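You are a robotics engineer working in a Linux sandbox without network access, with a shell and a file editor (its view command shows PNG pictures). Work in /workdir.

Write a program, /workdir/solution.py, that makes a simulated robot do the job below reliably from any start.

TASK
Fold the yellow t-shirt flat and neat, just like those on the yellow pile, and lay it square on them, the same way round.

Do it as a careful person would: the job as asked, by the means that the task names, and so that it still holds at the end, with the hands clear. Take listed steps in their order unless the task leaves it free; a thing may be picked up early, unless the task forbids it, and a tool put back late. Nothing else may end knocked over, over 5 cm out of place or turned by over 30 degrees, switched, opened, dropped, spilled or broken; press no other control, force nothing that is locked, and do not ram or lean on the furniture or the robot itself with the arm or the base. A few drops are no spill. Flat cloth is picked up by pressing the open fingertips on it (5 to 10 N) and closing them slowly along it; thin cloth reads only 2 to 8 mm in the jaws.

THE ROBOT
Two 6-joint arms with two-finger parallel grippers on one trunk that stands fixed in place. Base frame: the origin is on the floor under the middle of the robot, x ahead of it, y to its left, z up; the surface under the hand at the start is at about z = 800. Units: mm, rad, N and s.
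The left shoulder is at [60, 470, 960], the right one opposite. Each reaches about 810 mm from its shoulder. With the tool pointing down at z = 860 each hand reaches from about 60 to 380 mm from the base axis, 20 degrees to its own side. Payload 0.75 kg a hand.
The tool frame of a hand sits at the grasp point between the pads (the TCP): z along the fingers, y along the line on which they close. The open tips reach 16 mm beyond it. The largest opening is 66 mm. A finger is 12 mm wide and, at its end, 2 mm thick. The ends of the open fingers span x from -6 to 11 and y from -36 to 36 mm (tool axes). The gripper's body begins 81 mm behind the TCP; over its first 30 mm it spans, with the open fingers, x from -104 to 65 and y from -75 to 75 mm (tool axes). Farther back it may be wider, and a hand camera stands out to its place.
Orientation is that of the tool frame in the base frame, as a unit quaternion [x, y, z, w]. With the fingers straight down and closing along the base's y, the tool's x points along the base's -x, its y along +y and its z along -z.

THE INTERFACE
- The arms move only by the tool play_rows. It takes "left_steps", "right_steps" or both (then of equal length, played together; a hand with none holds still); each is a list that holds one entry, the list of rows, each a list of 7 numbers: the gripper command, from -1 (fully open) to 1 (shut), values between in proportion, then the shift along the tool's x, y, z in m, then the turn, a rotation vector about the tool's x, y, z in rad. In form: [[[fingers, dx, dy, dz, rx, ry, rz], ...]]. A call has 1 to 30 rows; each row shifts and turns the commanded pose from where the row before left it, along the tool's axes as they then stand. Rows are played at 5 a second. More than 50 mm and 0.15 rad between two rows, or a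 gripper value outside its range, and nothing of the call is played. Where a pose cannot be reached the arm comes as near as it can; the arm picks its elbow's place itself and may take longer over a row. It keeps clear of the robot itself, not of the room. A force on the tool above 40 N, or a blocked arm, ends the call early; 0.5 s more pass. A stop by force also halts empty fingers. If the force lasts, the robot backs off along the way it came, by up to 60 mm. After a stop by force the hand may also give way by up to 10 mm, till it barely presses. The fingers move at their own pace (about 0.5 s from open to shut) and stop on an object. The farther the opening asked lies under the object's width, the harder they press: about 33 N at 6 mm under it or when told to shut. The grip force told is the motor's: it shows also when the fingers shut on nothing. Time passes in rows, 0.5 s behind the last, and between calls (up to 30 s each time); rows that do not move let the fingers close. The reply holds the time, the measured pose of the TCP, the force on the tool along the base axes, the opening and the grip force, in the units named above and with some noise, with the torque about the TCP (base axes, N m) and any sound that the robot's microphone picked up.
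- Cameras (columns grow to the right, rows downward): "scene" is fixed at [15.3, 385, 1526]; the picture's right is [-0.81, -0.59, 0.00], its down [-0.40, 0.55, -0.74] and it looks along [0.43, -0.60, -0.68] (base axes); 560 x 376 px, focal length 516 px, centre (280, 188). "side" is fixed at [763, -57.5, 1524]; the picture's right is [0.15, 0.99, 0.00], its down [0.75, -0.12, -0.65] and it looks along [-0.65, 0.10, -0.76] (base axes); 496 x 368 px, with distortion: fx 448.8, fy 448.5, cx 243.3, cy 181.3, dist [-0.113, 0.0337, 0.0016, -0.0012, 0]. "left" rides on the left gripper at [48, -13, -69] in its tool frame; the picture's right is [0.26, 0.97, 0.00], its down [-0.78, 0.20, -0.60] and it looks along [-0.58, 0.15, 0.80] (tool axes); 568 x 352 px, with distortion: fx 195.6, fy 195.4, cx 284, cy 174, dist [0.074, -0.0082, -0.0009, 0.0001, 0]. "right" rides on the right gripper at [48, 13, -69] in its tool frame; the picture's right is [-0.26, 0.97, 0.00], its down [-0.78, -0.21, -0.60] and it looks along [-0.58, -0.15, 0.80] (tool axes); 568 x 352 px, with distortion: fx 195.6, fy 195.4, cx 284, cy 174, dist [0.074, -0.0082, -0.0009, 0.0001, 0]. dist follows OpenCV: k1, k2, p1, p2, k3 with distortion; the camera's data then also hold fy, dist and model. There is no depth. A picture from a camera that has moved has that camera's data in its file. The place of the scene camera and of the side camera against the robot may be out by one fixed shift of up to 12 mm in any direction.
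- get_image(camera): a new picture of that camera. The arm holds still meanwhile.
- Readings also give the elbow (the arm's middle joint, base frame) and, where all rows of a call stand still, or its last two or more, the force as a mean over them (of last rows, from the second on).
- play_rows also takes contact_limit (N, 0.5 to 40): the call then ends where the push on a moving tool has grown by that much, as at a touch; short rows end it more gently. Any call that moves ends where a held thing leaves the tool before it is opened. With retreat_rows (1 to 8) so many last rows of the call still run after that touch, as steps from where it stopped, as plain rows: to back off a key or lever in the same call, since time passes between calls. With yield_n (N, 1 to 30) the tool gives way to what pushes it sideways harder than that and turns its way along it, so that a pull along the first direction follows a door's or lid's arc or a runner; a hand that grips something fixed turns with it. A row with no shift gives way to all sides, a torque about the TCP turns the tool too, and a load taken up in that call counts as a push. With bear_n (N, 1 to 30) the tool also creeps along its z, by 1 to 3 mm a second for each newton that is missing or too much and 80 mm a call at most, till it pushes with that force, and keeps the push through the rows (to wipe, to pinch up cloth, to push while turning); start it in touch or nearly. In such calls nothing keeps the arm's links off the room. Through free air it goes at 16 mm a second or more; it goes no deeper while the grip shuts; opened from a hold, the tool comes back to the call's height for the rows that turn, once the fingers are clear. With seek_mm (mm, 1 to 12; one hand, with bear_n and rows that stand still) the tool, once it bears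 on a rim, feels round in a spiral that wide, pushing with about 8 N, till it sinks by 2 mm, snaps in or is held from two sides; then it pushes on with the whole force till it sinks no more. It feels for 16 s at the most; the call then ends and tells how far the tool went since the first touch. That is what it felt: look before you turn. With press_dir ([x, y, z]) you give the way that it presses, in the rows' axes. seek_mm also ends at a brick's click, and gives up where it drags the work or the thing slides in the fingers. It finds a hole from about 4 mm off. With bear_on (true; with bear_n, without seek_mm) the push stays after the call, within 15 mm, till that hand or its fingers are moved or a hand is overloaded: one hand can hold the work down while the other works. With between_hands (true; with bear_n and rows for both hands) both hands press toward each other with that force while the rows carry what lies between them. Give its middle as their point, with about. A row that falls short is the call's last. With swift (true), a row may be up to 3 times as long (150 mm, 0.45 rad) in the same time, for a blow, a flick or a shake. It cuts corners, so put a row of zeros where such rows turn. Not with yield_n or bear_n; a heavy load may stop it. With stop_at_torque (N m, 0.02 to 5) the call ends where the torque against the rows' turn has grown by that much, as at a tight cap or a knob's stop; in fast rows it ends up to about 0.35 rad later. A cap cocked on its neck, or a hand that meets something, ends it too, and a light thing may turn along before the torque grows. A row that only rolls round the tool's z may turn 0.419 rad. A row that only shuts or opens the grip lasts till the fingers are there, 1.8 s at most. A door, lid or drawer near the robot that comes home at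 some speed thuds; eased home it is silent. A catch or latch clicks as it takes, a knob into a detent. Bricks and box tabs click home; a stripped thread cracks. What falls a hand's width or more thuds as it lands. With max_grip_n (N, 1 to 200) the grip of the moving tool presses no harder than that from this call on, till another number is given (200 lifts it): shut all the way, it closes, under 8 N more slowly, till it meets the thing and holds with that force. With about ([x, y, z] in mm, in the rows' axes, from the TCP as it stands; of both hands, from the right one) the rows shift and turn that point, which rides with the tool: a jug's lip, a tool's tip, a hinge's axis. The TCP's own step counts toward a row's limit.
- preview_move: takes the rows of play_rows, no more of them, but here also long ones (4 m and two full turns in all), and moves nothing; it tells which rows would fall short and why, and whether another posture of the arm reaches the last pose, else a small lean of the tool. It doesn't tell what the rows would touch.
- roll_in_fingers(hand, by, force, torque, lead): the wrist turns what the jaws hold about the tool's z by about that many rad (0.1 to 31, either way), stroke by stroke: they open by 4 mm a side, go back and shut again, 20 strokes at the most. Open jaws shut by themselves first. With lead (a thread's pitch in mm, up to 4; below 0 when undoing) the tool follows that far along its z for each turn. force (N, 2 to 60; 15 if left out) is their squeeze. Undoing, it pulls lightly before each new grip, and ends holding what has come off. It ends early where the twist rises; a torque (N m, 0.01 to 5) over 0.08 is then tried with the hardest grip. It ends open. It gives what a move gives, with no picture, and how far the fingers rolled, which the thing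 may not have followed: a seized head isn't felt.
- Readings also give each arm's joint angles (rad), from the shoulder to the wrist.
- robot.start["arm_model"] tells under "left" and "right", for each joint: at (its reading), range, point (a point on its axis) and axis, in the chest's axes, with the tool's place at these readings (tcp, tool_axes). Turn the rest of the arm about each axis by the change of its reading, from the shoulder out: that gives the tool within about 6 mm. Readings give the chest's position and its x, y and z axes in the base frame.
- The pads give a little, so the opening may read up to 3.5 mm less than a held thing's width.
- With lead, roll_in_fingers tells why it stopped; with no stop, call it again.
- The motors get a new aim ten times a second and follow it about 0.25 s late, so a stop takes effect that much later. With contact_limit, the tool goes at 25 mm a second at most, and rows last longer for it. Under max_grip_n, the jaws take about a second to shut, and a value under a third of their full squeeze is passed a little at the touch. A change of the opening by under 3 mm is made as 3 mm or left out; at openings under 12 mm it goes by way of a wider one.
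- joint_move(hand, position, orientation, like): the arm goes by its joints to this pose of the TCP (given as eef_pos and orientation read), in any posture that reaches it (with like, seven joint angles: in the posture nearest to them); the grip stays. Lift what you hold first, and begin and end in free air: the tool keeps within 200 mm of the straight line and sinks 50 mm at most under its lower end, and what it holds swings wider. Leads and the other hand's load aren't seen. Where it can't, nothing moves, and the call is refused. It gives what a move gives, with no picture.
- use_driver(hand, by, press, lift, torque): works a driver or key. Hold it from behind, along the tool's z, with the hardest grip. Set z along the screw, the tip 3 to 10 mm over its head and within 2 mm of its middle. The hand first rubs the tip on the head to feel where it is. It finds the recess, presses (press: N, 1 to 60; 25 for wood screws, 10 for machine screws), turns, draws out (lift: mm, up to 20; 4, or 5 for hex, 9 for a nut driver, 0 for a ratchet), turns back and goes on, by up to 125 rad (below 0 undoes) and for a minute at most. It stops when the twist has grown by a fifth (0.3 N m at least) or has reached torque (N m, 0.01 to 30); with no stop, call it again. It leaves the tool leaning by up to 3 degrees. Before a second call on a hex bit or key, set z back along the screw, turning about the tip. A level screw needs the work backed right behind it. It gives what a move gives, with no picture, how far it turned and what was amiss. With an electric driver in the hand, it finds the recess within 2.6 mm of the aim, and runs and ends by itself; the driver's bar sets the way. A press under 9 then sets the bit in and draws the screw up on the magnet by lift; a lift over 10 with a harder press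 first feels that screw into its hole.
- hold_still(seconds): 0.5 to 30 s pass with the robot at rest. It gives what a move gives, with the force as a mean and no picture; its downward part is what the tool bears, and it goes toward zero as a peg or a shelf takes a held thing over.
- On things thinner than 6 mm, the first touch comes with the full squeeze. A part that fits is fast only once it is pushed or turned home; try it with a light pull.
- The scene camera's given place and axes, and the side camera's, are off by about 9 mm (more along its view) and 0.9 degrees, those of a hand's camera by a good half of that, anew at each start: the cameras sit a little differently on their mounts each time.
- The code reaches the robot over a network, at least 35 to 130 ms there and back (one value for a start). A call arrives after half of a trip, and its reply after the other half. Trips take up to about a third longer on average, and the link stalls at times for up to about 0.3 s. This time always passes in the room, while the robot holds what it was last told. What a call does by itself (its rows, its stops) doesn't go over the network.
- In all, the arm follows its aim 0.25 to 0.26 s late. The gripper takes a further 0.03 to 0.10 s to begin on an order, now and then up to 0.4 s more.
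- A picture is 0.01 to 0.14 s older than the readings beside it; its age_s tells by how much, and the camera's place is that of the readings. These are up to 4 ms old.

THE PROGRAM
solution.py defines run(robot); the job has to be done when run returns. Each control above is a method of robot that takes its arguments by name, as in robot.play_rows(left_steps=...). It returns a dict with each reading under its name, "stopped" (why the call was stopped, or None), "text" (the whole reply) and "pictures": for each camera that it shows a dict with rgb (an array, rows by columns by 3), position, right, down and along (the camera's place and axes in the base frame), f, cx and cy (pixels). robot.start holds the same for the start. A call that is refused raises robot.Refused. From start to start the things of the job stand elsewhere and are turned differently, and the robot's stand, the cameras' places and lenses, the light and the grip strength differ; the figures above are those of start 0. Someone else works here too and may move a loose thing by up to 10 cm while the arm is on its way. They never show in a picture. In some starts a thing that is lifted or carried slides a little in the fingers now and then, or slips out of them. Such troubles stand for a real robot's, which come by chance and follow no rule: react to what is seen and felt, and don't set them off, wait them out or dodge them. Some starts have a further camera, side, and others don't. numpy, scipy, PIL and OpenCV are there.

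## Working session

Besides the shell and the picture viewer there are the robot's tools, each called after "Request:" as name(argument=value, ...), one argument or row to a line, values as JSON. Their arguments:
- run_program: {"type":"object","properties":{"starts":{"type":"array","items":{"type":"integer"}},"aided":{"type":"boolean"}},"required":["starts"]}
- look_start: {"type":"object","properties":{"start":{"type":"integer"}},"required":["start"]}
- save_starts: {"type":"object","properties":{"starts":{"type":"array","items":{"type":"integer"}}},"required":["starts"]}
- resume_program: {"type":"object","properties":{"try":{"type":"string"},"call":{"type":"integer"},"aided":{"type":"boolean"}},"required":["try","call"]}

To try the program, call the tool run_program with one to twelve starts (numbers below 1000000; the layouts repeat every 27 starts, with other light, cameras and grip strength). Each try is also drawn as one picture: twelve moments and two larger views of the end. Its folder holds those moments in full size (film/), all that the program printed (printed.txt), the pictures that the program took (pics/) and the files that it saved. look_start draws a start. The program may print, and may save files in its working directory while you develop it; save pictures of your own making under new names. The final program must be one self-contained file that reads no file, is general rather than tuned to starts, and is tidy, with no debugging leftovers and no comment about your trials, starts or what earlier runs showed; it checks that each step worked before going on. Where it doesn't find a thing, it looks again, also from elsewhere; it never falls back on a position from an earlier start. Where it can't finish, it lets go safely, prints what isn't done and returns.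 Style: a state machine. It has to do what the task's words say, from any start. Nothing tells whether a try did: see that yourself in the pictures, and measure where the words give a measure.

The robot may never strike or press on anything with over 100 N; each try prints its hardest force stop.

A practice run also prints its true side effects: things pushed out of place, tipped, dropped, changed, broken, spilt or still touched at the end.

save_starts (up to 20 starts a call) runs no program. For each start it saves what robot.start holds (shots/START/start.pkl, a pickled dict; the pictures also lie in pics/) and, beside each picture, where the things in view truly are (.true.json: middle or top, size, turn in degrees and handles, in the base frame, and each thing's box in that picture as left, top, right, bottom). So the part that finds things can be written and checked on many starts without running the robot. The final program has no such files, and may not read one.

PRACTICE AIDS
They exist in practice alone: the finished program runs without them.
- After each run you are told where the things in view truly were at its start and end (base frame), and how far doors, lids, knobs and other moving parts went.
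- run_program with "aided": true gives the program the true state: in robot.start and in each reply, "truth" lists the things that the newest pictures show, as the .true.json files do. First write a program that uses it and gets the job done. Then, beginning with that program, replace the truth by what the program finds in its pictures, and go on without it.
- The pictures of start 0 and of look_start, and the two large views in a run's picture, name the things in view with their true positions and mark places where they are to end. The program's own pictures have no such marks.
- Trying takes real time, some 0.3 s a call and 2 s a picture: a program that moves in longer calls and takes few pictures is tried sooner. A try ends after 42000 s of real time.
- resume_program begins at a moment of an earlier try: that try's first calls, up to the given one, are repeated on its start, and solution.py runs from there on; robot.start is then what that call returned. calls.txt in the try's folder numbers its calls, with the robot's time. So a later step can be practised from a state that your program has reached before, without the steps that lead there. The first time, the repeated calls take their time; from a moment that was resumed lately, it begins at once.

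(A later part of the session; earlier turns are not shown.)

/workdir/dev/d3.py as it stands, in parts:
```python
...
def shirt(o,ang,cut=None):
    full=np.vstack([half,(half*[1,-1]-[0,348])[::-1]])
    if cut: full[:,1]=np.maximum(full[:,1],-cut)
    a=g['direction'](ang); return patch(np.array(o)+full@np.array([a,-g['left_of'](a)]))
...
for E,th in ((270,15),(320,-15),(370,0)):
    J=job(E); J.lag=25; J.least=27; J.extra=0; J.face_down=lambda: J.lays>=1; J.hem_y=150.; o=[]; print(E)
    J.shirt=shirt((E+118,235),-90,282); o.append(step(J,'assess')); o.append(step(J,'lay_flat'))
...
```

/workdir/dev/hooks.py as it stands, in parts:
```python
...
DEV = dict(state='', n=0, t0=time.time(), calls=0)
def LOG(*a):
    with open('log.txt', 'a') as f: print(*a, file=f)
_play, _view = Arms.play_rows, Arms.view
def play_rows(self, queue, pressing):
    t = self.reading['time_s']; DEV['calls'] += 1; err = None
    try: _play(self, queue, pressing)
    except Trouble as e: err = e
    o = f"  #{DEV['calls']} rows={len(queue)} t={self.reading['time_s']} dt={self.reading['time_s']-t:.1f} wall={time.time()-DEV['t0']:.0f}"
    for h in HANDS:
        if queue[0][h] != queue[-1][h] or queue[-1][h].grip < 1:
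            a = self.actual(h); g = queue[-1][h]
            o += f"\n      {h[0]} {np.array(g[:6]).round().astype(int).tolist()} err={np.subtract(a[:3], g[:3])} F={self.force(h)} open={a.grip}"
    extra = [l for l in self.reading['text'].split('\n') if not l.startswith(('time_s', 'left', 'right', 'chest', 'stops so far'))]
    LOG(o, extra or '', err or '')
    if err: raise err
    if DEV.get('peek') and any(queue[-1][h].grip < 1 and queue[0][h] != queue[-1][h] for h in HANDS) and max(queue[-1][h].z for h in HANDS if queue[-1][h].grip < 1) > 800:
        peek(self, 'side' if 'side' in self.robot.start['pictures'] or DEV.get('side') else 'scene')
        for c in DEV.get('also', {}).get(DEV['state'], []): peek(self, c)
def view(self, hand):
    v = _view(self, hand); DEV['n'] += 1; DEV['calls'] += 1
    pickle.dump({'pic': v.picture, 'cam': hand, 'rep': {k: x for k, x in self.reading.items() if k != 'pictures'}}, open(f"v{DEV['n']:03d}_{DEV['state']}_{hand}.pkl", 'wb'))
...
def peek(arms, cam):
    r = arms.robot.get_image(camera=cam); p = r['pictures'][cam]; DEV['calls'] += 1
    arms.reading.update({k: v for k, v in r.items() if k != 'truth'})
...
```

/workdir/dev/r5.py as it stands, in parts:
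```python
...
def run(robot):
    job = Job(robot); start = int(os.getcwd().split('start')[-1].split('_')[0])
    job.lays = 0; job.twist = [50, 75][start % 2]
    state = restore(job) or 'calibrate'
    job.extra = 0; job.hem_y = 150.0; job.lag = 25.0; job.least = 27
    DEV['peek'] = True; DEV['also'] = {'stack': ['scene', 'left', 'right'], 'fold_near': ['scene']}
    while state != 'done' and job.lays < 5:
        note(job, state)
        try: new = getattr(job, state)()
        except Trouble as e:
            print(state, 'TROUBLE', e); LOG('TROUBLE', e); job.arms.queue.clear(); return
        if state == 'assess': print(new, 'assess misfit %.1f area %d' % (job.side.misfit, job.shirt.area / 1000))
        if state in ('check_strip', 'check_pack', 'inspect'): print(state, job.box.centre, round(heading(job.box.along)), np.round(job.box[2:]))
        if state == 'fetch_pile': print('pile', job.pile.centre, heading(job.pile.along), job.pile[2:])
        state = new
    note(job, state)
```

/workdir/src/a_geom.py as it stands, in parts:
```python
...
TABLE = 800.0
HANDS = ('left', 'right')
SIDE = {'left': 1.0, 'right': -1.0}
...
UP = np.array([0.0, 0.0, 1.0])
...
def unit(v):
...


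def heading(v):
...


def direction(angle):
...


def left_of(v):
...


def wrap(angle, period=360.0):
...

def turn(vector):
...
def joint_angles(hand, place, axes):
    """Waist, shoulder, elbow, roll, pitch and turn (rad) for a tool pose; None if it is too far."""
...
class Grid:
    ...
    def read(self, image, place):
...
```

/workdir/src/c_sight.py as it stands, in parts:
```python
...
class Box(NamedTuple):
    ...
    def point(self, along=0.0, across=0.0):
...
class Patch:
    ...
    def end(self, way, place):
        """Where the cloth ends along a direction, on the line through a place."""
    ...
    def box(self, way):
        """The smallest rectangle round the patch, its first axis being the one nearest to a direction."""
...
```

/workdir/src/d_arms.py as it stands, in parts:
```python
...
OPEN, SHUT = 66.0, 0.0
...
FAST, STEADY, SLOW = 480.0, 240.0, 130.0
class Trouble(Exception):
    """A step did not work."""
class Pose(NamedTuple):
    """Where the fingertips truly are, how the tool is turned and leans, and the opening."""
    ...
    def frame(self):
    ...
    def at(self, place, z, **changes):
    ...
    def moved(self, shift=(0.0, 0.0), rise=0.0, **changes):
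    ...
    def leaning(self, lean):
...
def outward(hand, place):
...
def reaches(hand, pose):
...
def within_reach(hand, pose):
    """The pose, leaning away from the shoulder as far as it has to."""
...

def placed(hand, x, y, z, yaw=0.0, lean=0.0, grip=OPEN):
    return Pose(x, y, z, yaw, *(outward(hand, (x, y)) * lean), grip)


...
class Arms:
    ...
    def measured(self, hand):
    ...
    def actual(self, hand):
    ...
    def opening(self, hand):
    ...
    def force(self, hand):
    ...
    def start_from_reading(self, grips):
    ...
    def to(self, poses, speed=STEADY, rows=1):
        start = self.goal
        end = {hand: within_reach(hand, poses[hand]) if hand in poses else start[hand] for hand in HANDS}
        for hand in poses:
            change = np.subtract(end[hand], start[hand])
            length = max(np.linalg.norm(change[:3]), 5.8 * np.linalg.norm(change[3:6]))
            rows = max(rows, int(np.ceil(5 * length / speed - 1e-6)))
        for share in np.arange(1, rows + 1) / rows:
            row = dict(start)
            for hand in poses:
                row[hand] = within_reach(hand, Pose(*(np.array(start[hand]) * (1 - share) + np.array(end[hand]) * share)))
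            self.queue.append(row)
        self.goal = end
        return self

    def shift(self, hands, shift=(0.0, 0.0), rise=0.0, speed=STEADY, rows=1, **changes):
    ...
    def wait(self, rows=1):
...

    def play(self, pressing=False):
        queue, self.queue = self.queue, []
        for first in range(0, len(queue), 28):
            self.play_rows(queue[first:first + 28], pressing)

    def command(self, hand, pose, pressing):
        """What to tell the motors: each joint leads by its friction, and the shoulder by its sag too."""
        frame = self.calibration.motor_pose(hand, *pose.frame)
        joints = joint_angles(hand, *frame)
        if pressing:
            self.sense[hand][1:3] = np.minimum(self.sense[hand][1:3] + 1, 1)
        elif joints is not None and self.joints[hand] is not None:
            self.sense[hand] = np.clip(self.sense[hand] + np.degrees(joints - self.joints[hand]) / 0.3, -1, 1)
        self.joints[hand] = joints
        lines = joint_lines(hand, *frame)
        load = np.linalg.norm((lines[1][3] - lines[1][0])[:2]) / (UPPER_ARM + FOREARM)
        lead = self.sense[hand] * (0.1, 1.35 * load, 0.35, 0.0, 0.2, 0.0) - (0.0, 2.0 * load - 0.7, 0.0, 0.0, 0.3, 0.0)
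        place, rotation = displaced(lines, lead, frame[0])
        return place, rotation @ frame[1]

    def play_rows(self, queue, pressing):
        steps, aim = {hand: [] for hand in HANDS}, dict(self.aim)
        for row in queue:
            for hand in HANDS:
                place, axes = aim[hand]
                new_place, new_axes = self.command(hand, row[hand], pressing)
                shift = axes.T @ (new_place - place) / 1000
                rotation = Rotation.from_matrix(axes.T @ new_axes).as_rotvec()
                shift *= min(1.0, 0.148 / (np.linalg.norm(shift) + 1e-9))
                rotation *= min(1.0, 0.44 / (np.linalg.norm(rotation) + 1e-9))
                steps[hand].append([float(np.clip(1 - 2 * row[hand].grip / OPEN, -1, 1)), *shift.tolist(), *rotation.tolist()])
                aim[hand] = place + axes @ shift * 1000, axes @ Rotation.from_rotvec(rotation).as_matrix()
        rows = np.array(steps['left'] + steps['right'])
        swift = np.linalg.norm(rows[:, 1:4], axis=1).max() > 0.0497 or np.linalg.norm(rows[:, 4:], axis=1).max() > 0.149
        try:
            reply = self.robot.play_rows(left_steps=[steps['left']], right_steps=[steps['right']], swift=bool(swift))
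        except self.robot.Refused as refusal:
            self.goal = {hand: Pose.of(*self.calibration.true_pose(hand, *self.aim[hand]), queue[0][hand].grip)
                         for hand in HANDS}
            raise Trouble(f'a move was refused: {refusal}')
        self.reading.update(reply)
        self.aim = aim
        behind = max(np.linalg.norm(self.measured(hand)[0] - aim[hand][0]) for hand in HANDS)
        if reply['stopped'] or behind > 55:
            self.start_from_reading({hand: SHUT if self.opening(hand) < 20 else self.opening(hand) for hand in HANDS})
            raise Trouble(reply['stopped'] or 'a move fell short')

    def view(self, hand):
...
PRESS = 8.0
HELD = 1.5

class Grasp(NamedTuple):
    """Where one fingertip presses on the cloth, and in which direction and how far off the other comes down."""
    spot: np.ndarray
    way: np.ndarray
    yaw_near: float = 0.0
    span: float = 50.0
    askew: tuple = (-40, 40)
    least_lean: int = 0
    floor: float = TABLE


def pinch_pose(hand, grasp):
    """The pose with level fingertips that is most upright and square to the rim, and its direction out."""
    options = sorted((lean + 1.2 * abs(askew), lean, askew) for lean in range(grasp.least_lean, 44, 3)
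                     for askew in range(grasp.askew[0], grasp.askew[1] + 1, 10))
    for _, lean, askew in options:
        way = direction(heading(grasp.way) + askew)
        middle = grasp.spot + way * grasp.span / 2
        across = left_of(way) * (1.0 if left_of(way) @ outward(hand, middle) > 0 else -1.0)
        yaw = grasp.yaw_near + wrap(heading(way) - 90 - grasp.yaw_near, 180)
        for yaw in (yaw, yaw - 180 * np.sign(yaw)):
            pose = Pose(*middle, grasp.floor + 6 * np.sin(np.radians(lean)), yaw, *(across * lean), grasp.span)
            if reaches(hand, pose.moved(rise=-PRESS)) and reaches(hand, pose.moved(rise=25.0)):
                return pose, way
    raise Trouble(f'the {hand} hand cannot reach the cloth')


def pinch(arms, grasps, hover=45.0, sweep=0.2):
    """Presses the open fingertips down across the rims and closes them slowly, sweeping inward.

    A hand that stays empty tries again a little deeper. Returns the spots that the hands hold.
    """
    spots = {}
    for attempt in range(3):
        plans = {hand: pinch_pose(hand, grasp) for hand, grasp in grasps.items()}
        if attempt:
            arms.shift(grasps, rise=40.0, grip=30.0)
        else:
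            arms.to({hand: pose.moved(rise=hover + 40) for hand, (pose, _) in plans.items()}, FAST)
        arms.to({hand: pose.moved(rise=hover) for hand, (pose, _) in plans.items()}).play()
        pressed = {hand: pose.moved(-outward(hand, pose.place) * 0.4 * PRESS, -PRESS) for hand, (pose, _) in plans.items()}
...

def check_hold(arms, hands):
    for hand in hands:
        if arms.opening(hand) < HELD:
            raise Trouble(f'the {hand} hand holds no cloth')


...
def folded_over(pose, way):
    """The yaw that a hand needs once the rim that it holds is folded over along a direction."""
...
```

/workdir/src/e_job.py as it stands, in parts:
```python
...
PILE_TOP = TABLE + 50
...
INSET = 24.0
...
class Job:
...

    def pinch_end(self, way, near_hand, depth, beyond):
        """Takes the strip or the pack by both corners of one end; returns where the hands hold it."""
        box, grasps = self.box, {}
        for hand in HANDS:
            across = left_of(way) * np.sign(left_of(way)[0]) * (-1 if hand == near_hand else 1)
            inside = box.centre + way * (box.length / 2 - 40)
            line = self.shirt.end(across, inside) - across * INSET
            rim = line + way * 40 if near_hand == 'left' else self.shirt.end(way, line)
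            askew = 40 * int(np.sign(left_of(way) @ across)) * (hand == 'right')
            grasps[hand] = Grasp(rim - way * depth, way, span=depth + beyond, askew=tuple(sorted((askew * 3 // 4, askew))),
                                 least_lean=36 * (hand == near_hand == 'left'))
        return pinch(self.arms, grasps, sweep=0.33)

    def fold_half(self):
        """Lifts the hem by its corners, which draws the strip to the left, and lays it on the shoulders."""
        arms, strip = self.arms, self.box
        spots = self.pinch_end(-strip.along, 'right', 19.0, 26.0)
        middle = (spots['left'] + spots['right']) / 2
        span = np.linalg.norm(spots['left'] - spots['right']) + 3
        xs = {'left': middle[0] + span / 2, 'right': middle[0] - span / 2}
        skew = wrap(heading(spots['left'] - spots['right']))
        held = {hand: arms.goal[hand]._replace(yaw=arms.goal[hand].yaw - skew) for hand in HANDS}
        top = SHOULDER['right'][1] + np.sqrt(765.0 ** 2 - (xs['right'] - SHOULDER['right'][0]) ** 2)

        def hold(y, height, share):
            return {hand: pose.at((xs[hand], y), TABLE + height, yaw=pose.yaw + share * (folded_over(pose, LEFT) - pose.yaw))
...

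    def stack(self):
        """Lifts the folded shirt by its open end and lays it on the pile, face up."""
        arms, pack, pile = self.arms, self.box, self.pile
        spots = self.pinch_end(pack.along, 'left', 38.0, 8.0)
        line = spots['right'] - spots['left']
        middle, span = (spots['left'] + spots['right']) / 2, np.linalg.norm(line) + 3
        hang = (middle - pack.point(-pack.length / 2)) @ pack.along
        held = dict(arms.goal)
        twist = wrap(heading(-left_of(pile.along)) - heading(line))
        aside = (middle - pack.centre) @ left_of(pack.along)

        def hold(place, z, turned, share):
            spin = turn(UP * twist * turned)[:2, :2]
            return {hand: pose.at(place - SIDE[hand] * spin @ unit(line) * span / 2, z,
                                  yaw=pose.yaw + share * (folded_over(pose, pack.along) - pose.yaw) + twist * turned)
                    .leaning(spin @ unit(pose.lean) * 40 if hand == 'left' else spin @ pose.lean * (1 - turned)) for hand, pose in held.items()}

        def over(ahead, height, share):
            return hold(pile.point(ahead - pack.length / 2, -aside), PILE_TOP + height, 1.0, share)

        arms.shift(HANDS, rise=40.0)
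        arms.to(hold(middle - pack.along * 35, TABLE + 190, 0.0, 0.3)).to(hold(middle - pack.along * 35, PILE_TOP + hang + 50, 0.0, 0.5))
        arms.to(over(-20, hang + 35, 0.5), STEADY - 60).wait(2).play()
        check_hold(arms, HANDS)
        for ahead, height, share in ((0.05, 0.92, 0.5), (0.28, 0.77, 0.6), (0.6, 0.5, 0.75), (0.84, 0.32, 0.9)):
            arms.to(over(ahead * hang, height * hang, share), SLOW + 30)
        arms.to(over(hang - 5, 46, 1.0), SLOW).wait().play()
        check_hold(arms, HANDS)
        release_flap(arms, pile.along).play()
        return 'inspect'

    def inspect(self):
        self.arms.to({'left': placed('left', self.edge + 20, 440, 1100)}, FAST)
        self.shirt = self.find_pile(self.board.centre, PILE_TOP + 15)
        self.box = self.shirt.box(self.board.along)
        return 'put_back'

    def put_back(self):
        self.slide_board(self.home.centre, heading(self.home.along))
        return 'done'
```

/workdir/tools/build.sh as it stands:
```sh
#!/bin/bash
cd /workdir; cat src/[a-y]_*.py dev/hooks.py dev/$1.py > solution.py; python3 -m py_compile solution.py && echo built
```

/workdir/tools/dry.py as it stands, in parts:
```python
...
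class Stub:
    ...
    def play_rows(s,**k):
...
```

View /workdir/view/a.png

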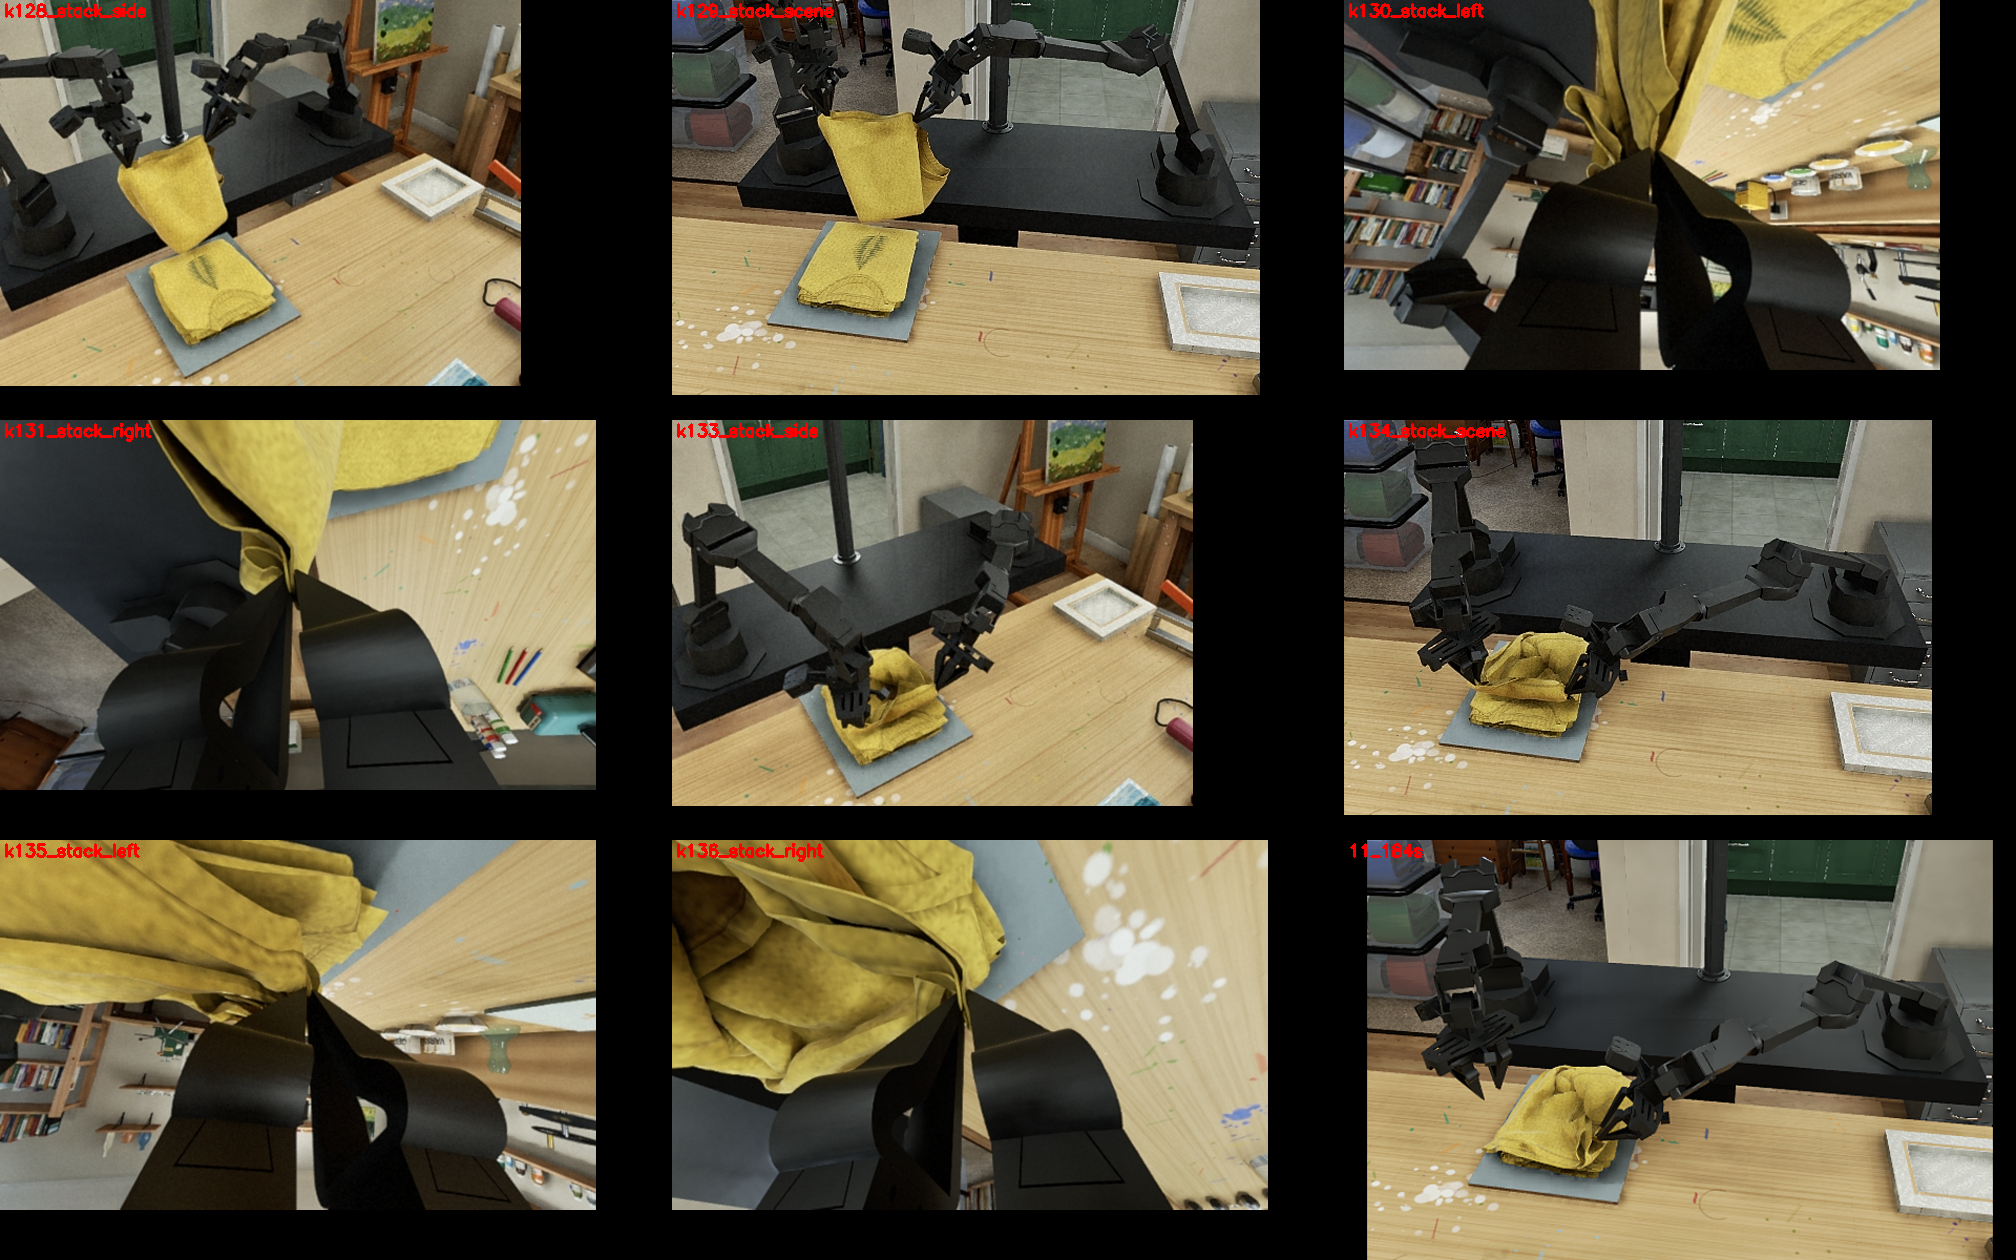

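```bash
cd /workdir && export OMP_NUM_THREADS=1 && cat > /tmp/t.py <<'E'
exec(open('/workdir/tools/dv.py').read())
for p in [Pose(476,-123,896,-88,5,-45),Pose(488,-123,896,-88,5,-45),Pose(497,-123,910,-88,5,-45),Pose(506,-123,924,-88,5,-45),Pose(506,-123,984,-88,5,-45)]:
    p=within_reach('left',p); print(np.round(p[:6]),np.degrees(joint_angles('left',*p.frame)).round(0))
E
python3 /tmp/t.py; grep -n -B6 -A2 "blocked" runs/010_start14/log.txt | cut -c1-220; tail -3 runs/016_start9/log.txt | cut -c100-400; grep -l blocked runs/*/log.txt
```

```text
[ 476. -123.  896.  -88.    5.  -45.] [-48.  63.  26. -30.  56.  50.]
[ 488. -123.  896.  -88.    7.  -48.] [-47.  61.  31. -34.  49.  55.]
[ 497. -123.  910.  -88.    9.  -50.] [-46.  62.  29. -34.  50.  55.]
[ 506. -123.  924.  -88.   10.  -51.] [-46.  62.  26. -35.  50.  55.]
[ 506. -123.  984.  -88.   12.  -55.] [-46.  58.  25. -34.  51.  53.]
34-  #27 rows=12 t=35.0 dt=3.5 wall=255
35-      r [422, 30, 1375, 50, 48, 66] err=[ 10.6   5.  -15.5] F=[-0.8 -3.1 -6.3] open=3.6  
36-== take_tail call 28 t 35.0
37-   truth [[446, -8, 876], [424, 23, 1045], [421, 30, 1377], [388, 76, 912]] neck [402.0, -22.0, 1156.0] open 0.09
38-  #29 rows=13 t=39.0 dt=4.0 wall=348
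39-      l [312, 40, 1060, 0, 0, 0] err=[5.8 2.4 3.4] F=[ 1.7 -2.4  1.9] open=66.0
40:      r [422, -330, 1075, 50, 14, 5] err=[58.9 99.1 95.9] F=[-1.5 -2.2 -5.1] open=3.6 ['stopped in row 13 (right hand): the arm was blocked; the commanded pose is now the measured one'] stopped in row 13 (right hand):
41:TROUBLE stopped in row 13 (right hand): the arm was blocked; the commanded pose is now the measured one

 (left hand): the arm was blocked; the commanded pose is now the measured one'] stopped in row 5 (left hand): the arm was blocked; the commanded pose is now the measured one
ne
runs/007_start1/log.txt
runs/007_start13/log.txt
runs/007_start2/log.txt
runs/007_start6/log.txt
runs/007_start8/log.txt
runs/010_start14/log.txt
runs/016_start9/log.txt
```

```bash
cd /workdir && for r in 1 13 2 6 8; do echo "--- $r"; grep -B3 "blocked" runs/007_start$r/log.txt | cut -c1-260 | head -6; done; python3 tools/mont.py view/a.png 2 1.2 runs/010_start14/film/10* runs/010_start14/film/11*; ls runs/010_start14/film
```

```text
--- 1
two t=42.3 wall=1682 stop=None
   l p=[ 497.7  153.2 1200.4] err=[0. 0. 0.] rerr=[0. 0. 0.] F=[-1.4, -24.5, -2.6] open=11.8
   r p=[ 507.3 -181.4 1196.6] err=[0. 0. 0.] rerr=[0. 0. 0.] F=[-0.6, 21.3, -2.0] open=7.6
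   NOTE ['stops so far: 1', 'stopped in row 3 (left hand): the arm was blocked; the commanded pose is now the measured one']
!!! OFF rows=12 dt=1.2 t=43.5 wall=1748 stop=stopped in row 3 (left hand): the arm was blocked; the commanded pose is now the measured one
   l p=[ 497.7  144.1 1185.8] err=[167.7 -70.9 350.8] rerr=[-28.6 -40.2  -6.7] F=[-2.0, -5.0, -3.1] open=11.0
--- 13
two t=39.1 wall=1494 stop=None
   l p=[ 499.4  178.2 1203.5] err=[0. 0. 0.] rerr=[0. 0. 0.] F=[-0.5, -20.6, -2.4] open=7.6
   r p=[ 494.8 -161.4 1200.5] err=[0. 0. 0.] rerr=[0. 0. 0.] F=[-0.7, 22.1, -1.1] open=7.2
   NOTE ['stops so far: 1', 'stopped in row 4 (right hand): the arm was blocked; the commanded pose is now the measured one']
!!! OFF rows=12 dt=1.3 t=40.4 wall=1553 stop=stopped in row 4 (right hand): the arm was blocked; the commanded pose is now the measured one
   l p=[ 509.2  165.1 1187.3] err=[179.2 -49.9 352.3] rerr=[-27.9 -41.8  -4.5] F=[-0.1, -7.1, -1.8] open=6.1
--- 2
two t=40.4 wall=1580 stop=None
   l p=[ 498.   164.5 1199.2] err=[0. 0. 0.] rerr=[0. 0. 0.] F=[-0.5, -21.7, -0.9] open=9.0
   r p=[ 495.3 -164.9 1195.9] err=[0. 0. 0.] rerr=[0. 0. 0.] F=[-1.0, 23.0, -1.2] open=9.2
   NOTE ['stops so far: 1', 'stopped in row 3 (right hand): the arm was blocked; the commanded pose is now the measured one']
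!!! OFF rows=11 dt=1.2 t=41.6 wall=1656 stop=stopped in row 3 (right hand): the arm was blocked; the commanded pose is now the measured one
   l p=[ 504.7  156.8 1189.5] err=[174.7 -58.2 354.5] rerr=[-28.  -42.3  -6.3] F=[-2.1, -4.6, -3.1] open=8.6
--- 6
two t=40.2 wall=1557 stop=None
   l p=[ 502.1  165.8 1199. ] err=[0. 0. 0.] rerr=[0. 0. 0.] F=[-0.8, -22.4, -2.1] open=9.0
   r p=[ 508.1 -179.1 1201.2] err=[0. 0. 0.] rerr=[0. 0. 0.] F=[-1.1, 20.8, -1.9] open=2.3
   NOTE ['stops so far: 1', 'stopped in row 4 (left hand): the arm was blocked; the commanded pose is now the measured one']
!!! OFF rows=11 dt=1.3 t=41.5 wall=1607 stop=stopped in row 4 (left hand): the arm was blocked; the commanded pose is now the measured one
   l p=[ 509.   154.5 1179.4] err=[179.  -60.5 344.4] rerr=[-27.8 -42.3  -6.2] F=[-2.9, -6.1, -3.4] open=8.6
--- 8
laid t=29.6 wall=1176 stop=None
   l p=[ 331.4  329.4 1097.9] err=[ 1.4 -0.6 -2.1] rerr=[-0.2  0.7  0.5] F=[1.3, -0.2, 0.3] open=66.0
   r p=[420.2 135.9 852.9] err=[ 0.2 -4.1  2.9] rerr=[-0.6 -0.2 -0. ] F=[-3.7, -5.8, -0.1] open=4.1
   NOTE ['stops so far: 1', 'stopped in row 4 (right hand): the arm was blocked; the commanded pose is now the measured one']
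!!! OFF rows=4 dt=1.4 t=33.4 wall=1248 stop=stopped in row 4 (right hand): the arm was blocked; the commanded pose is now the measured one
   l p=[ 332.3  263.4 1119.1] err=[  2.3  93.4 -30.9] rerr=[-0.1  0.5  0.6] F=[2.6, -1.5, 2.6] open=66.0
00_0s.png
01_6s.png
02_6s.png
03_11s.png
04_21s.png
05_21s.png
06_26s.png
07_26s.png
08_31s.png
09_39s.png
10_39s.png
11_39s.png
```

View /workdir/view/a.png

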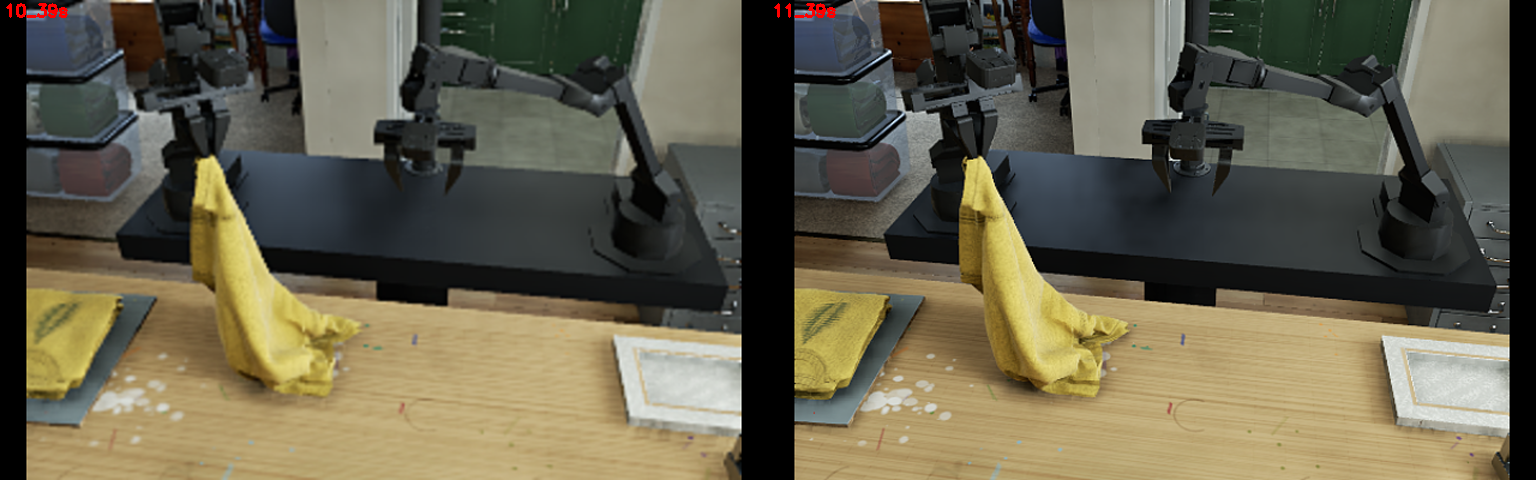

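```bash
cd /workdir && export OMP_NUM_THREADS=1
python3 - <<'E'
s=open('src/d_arms.py').read()
a=s.index('    def play(self'); b=s.index('    def command(')
s=s[:a]+'''    def play(self, pressing=False):
        """Plays the queue; after a stop without a push on the hands it goes on at half the speed."""
        queue, self.queue = self.queue, []
        stops = 0
        while queue:
            rows, queue = queue[:28], queue[28:]
            stop = self.play_rows(rows, pressing)
            if not stop:
                continue
            stops += 1
            self.aim = {hand: self.measured(hand) for hand in HANDS}
            if stops > 2 or max(np.linalg.norm(self.force(hand)) for hand in HANDS) > 26 or 'force' in stop:
                self.start_from_reading({hand: SHUT if self.opening(hand) < 20 else self.opening(hand) for hand in HANDS})
                raise Trouble(stop)
            here = {hand: np.array(self.actual(hand)) for hand in HANDS}
            gaps = [sum(np.linalg.norm((row[hand] - here[hand])[[0, 1, 2, 6]]) for hand in HANDS) for row in rows]
            rest = rows[int(np.argmin(gaps)):]
            queue = [rest[0]] + [row for pair in zip(rest, rest[1:]) for row in (between(*pair, 0.5), pair[1])] + queue

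'''+s[b:]
s=s.replace('''        for share in np.arange(1, rows + 1) / rows:
            row = dict(start)
            for hand in poses:
                row[hand] = within_reach(hand, Pose(*(np.array(start[hand]) * (1 - share) + np.array(end[hand]) * share)))
            self.queue.append(row)
''','''        self.queue += [between(start, end, share) for share in np.arange(1, rows + 1) / rows]
''')
s=s.replace('''def placed(hand''','''def between(start, end, share):
    return {hand: start[hand] if start[hand] == end[hand] else
            within_reach(hand, Pose(*(np.array(start[hand]) * (1 - share) + np.array(end[hand]) * share))) for hand in HANDS}


def placed(hand''')
s=s.replace('''        if reply['stopped'] or behind > 55:
            self.start_from_reading({hand: SHUT if self.opening(hand) < 20 else self.opening(hand) for hand in HANDS})
            raise Trouble(reply['stopped'] or 'a move fell short')
''','''        return reply['stopped'] or ('a move fell short' if behind > 55 else None)
''')
a=s.index('class Grasp('); b=s.index('def check_hold')
s=s[:a]+'''class Grasp(NamedTuple):
    """Where one fingertip comes down on the cloth, and in which direction and how far off the other one does.

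    With a tilt the outer fingertip is the lower one, so that it scoops up all the layers of a thick rim.
    """
    spot: np.ndarray
    way: np.ndarray
    yaw_near: float = 0.0
    span: float = 50.0
    askew: tuple = (-40, 40)
    tilt: float = 0.0
    sweep: float = 0.2
    floor: float = TABLE


def pinch_poses(hand, grasp):
    """The open and the shut pose on the floor that are most upright and square to the rim."""
    options = sorted((lean + 1.2 * abs(askew), lean, askew) for lean in range(0, 44, 3)
                     for askew in range(grasp.askew[0], grasp.askew[1] + 1, 10))
    for _, lean, askew in options:
        way = direction(heading(grasp.way) + askew)
        across = left_of(way) * (1.0 if left_of(way) @ outward(hand, grasp.spot) > 0 else -1.0)
        yaw = grasp.yaw_near + wrap(heading(way) - 90 - grasp.yaw_near, 180)
        for yaw in (yaw, yaw - 180 * np.sign(yaw)):
            pose = Pose(*grasp.spot, grasp.floor, yaw, *(across * lean - way * grasp.tilt), grasp.span)
            edge, jaw, _ = pose.frame[1].T
            corner = edge * (2.5 - 8.5 * np.clip(edge[2] / 0.15, -1, 1))
            half = jaw * np.sign(jaw[:2] @ way) * grasp.span / 2
            wide = pose.moved(half[:2] - corner[:2], -corner[2] - half[2])
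            shut = wide.moved(-way * grasp.span * grasp.sweep, half[2], grip=SHUT)
            if all(reaches(hand, pose) for pose in (wide.moved(rise=-PRESS), wide.moved(rise=25.0))):
                return wide, shut
    raise Trouble(f'the {hand} hand cannot reach the cloth')


def pinch(arms, grasps, hover=45.0):
    """Presses the open fingertips down across the rims and closes them slowly, sweeping inward.

    A hand that stays empty tries again a little deeper. Returns the spots that the hands hold.
    """
    spots = {}
    for attempt in range(3):
        plans = {hand: pinch_poses(hand, grasp) for hand, grasp in grasps.items()}
        if attempt:
            arms.shift(grasps, rise=40.0, grip=30.0)
        else:
            arms.to({hand: wide.moved(rise=hover + 40) for hand, (wide, _) in plans.items()}, FAST)
        arms.to({hand: wide.moved(rise=hover) for hand, (wide, _) in plans.items()}).play()
        wide, shut = ({hand: plan[i].moved(-outward(hand, plan[i].place) * 0.4 * PRESS, -PRESS) for hand, plan in plans.items()}
                      for i in (0, 1))
        arms.to(wide, SLOW).wait().to(shut, rows=5).wait().play(pressing=True)
        spots.update({hand: grasp.spot for hand, grasp in grasps.items()})
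        grasps = {hand: grasp._replace(spot=grasp.spot - grasp.way * 7, span=min(grasp.span + 10, OPEN))
                  for hand, grasp in grasps.items() if arms.opening(hand) < HELD}
        if not grasps:
            return spots
    raise Trouble('the fingers catch no cloth')


'''+s[b:]
open('src/d_arms.py','w').write(s)

s=open('src/e_job.py').read()
a=s.index('    def pinch_end('); b=s.index('    def fold_half')
s=s[:a]+'''    def corner_line(self, way, across, inset):
        """A point 40 mm short of an end of the strip or pack, and so far inside one of its sides."""
        return self.shirt.end(across, self.box.centre + way * (self.box.length / 2 - 40)) - across * inset

'''+s[b:]
s=s.replace('''        spots = self.pinch_end(-strip.along, 'right', 19.0, 26.0)
''','''        way, far = -strip.along, left_of(strip.along)
        spots = pinch(arms, {hand: Grasp(self.shirt.end(way, self.corner_line(way, far * SIDE[hand], INSET)) - way * 19, way, span=45.0,
                                         askew=(0, 0) if hand == 'left' else (20, 40), tilt=10.0 * (hand == 'left'), sweep=0.33)
                             for hand in HANDS})
''')
a=s.index('    def stack('); b=s.index('    def inspect')
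s=s[:a]+'''    def stack(self):
        """Lifts the folded shirt by the corners of its open end and lays it on the pile, face up."""
        arms, pack, pile = self.arms, self.box, self.pile
        sides = {hand: -left_of(pack.along) * SIDE[hand] for hand in HANDS}
        spots = pinch(arms, {hand: Grasp(self.corner_line(pack.along, side, 23.0), unit(pack.along + side), -45 * SIDE[hand],
                                         askew=(0, 0), tilt=self.tilt, sweep=0.5) for hand, side in sides.items()})
        LOG('   spots', spots)
        line = spots['right'] - spots['left']
        middle, span = (spots['left'] + spots['right']) / 2, np.linalg.norm(line) + 6
        hang = (middle - pack.point(-pack.length / 2)) @ pack.along + 3
        held = dict(arms.goal)
        twist = wrap(heading(-left_of(pile.along)) - heading(line))
        aside = (middle - pack.centre) @ left_of(pack.along)

        def hold(place, z, turned, share):
            spin = turn(UP * twist * turned)[:2, :2]
            return {hand: pose.at(place + spin @ sides[hand] * span / 2, z,
                                  yaw=pose.yaw + share * (folded_over(pose, pack.along) - pose.yaw) + twist * turned)
                    .leaning(spin @ (-sides[hand] * (40 if hand == 'left' else 15) + pack.along * 13 * (2 * share - 1)))
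                    for hand, pose in held.items()}

        def over(ahead, height, share):
            return hold(pile.point(ahead - pack.length / 2, -aside), PILE_TOP + height, 1.0, share)

        arms.shift(HANDS, rise=45.0)
        arms.to(hold(middle - pack.along * 50, TABLE + 190, 0.15, 0.3)).to(hold(middle - pack.along * 50, PILE_TOP + hang + 50, 0.3, 0.5))
        arms.to(over(-20, hang + 35, 0.5), STEADY - 60).wait(2).play()
        check_hold(arms, HANDS)
        for ahead, height, share in ((0.05, 0.92, 0.5), (0.28, 0.77, 0.6), (0.6, 0.5, 0.75), (0.84, 0.3, 0.9)):
            arms.to(over(ahead * hang, height * hang, share), SLOW + 30)
        arms.to(over(hang - 3, 38, 1.0), SLOW).wait().play()
        check_hold(arms, HANDS)
        away = {hand: unit(left_of(pile.along) * SIDE[hand] + pile.along * (0.4 if hand == 'left' else 1.0)) for hand in HANDS}
        arms.shift(HANDS, grip=28.0).wait()
        arms.to({hand: arms.goal[hand].moved(way * 40, 12.0) for hand, way in away.items()}, SLOW)
        arms.to({hand: arms.goal[hand].moved(way * 20, 70.0) for hand, way in away.items()}).play()
        return 'inspect'

'''+s[b:]
open('src/e_job.py','w').write(s)
s=open('dev/hooks.py').read()
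s=s.replace("    try: _play(self, queue, pressing)\n","    stop = None\n    try: stop = _play(self, queue, pressing)\n").replace("LOG(o, extra or '', err or '')","LOG(o, extra or '', err or '', stop or '')")
s=s.replace("        for c in DEV.get('also', {}).get(DEV['state'], []): peek(self, c)\n","        for c in DEV.get('also', {}).get(DEV['state'], []): peek(self, c)\n    return stop\n")
open('dev/hooks.py','w').write(s)
for f in ('dev/r5.py','dev/d3.py'):
    s=open(f).read().replace("least = 27","tilt = 18.0").replace("least=27","tilt=18."); open(f,'w').write(s)
E
tools/build.sh r5 && python3 tools/dry.py dev/d3.py && sed -n '/== stack/,/== inspect/p' /tmp/dry/log.txt | head -34 | grep -v '#' | cut -c1-46; sed -n '/== fold_half/,/== check_pack/p' /tmp/dry/log.txt | head -7 | cut -c1-46
```

```text
built
270
   board [ 500. -560.]
   board [ 400. -217.]
   board [ 400. -217.]
   board [ 500. -560.]
['assess 1', 'lay_flat 15', 'assess 2', 'fold_near 11', 'check_strip 4', 'fold_half 13', 'check_pack 4', 'fetch_pile 22', 'stack 16', 'inspect 9', 'put_back 13'] 110.4
320
   board [ 500. -560.]
   board [ 430. -223.]
   !! jump left [340.  17. 931.] [-0.1  0.3 -0.3  0.   0.2  5.9] stack
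   !! jump left [342. -39. 909.] [-0.   0.5 -0.9 -0.   0.7 -0.1] stack
   !! jump left [ 314.  -45. 1101.] [-0.   0.1 -0.1 -0.5  0.1 -5.8] stack
   !! jump right [530.  -4. 955.] [ 0.   0.3 -0.6 -0.4  0.6 -5.7] stack
   !! margin right [ 426. -295. 1076.] -0.08 inspect
   !! jump right [ 428. -282. 1085.] [ 0.   0.2 -0.4 -0.   0.5  6.1] inspect
   board [ 430. -223.]
   board [ 500. -560.]
['assess 1', 'lay_flat 15', 'assess 2', 'fold_near 11', 'check_strip 4', 'fold_half 13', 'check_pack 4', 'fetch_pile 23', 'stack 17', 'inspect 12', 'put_back 13'] 116.4
370
   TROUBLE lay_flat the right hand cannot reach [ 818. -148.  945.]
   !! margin right [ 585. -198. 1204.] -1.0 assess
   !! jump right [403.  97. 952.] [ 0.  -0.1  0.4 -0.3 -0.5 -5.7] fold_half
   !! low body right [392. 143. 806.] 803 fold_half
   !! low body right [392. 143. 806.] 803 fold_half
   !! low body right [394. 140. 806.] 803 fold_half
   !! low body right [396. 138. 806.] 803 fold_half
   !! low body right [398. 136. 806.] 803 fold_half
   !! low body right [400. 133. 806.] 803 fold_half
   !! low body right [402. 131. 806.] 803 fold_half
   !! low body right [402. 131. 806.] 803 fold_half
   !! jump right [ 383. -111. 1068.] [-0.   0.2 -0.4  0.2  0.6  5.8] check_pack
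   board [ 500. -560.]
   board [ 480. -245.]
   TROUBLE stack the left hand cannot reach [ 531. -158.  911.]
   board [ 480. -245.]
   board [ 500. -560.]
['assess 1', 'lay_flat 8', 'assess 2', 'fold_near 11', 'check_strip 4', 'fold_half 15', 'check_pack 6', 'fetch_pile 21', 'stack 11', 'inspect 9', 'put_back 13'] 100.4
== stack
      l [332, -31, 853, -45, 13, 13] err=[-0.4
      r [543, -21, 856, 45, 2, 28] err=[3.1 0.
      l [348, -10, 792, -45, 13, 13] err=[-0.7
      r [523, -6, 796, 45, 2, 28] err=[ 0.9 -1
   spots {'left': array([347., -12.]), 'right'
      l [260, -129, 1088, -90, 0, -40] err=[-0
      r [260, -305, 1088, -90, 0, 15] err=[-1.
      l [480, -129, 888, -45, 0, -58] err=[ 2.
      r [480, -305, 888, -135, -13, 15] err=[ 
      l [502, -73, 970, -45, 0, -58] err=[ 1. 
      r [522, -347, 970, -135, -13, 15] err=[ 
== inspect
== stack
      l [347, -35, 853, 135, 15, 11] err=[-0.4
      r [553, -30, 855, -135, 2, 28] err=[3.1 
      l [363, -15, 792, 135, 15, 11] err=[-0.7
      r [533, -15, 794, -135, 2, 28] err=[ 0.9
   spots {'left': array([363., -18.]), 'right'
      l [290, -136, 1088, 90, 0, -40] err=[-0.
      r [290, -310, 1088, -270, 0, 15] err=[-1
      l [510, -136, 888, 135, 10, -71] err=[ 2
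      r [510, -310, 888, -315, -13, 15] err=[ 
      l [532, -80, 970, 135, 10, -71] err=[ 0.
== fold_half
  #15 rows=7 t=35.6 dt=2.0 wall=1
      l [518, 153, 849, 0, 0, -10] err=[ 0.5  
      r [344, 155, 851, 30, 31, 18] err=[-1.4 
  #16 rows=10 t=38.2 dt=2.6 wall=1
      l [516, 140, 792, 0, 0, -10] err=[ 0.3  
      r [351, 139, 798, 30, 31, 18] err=[-1.7 
```

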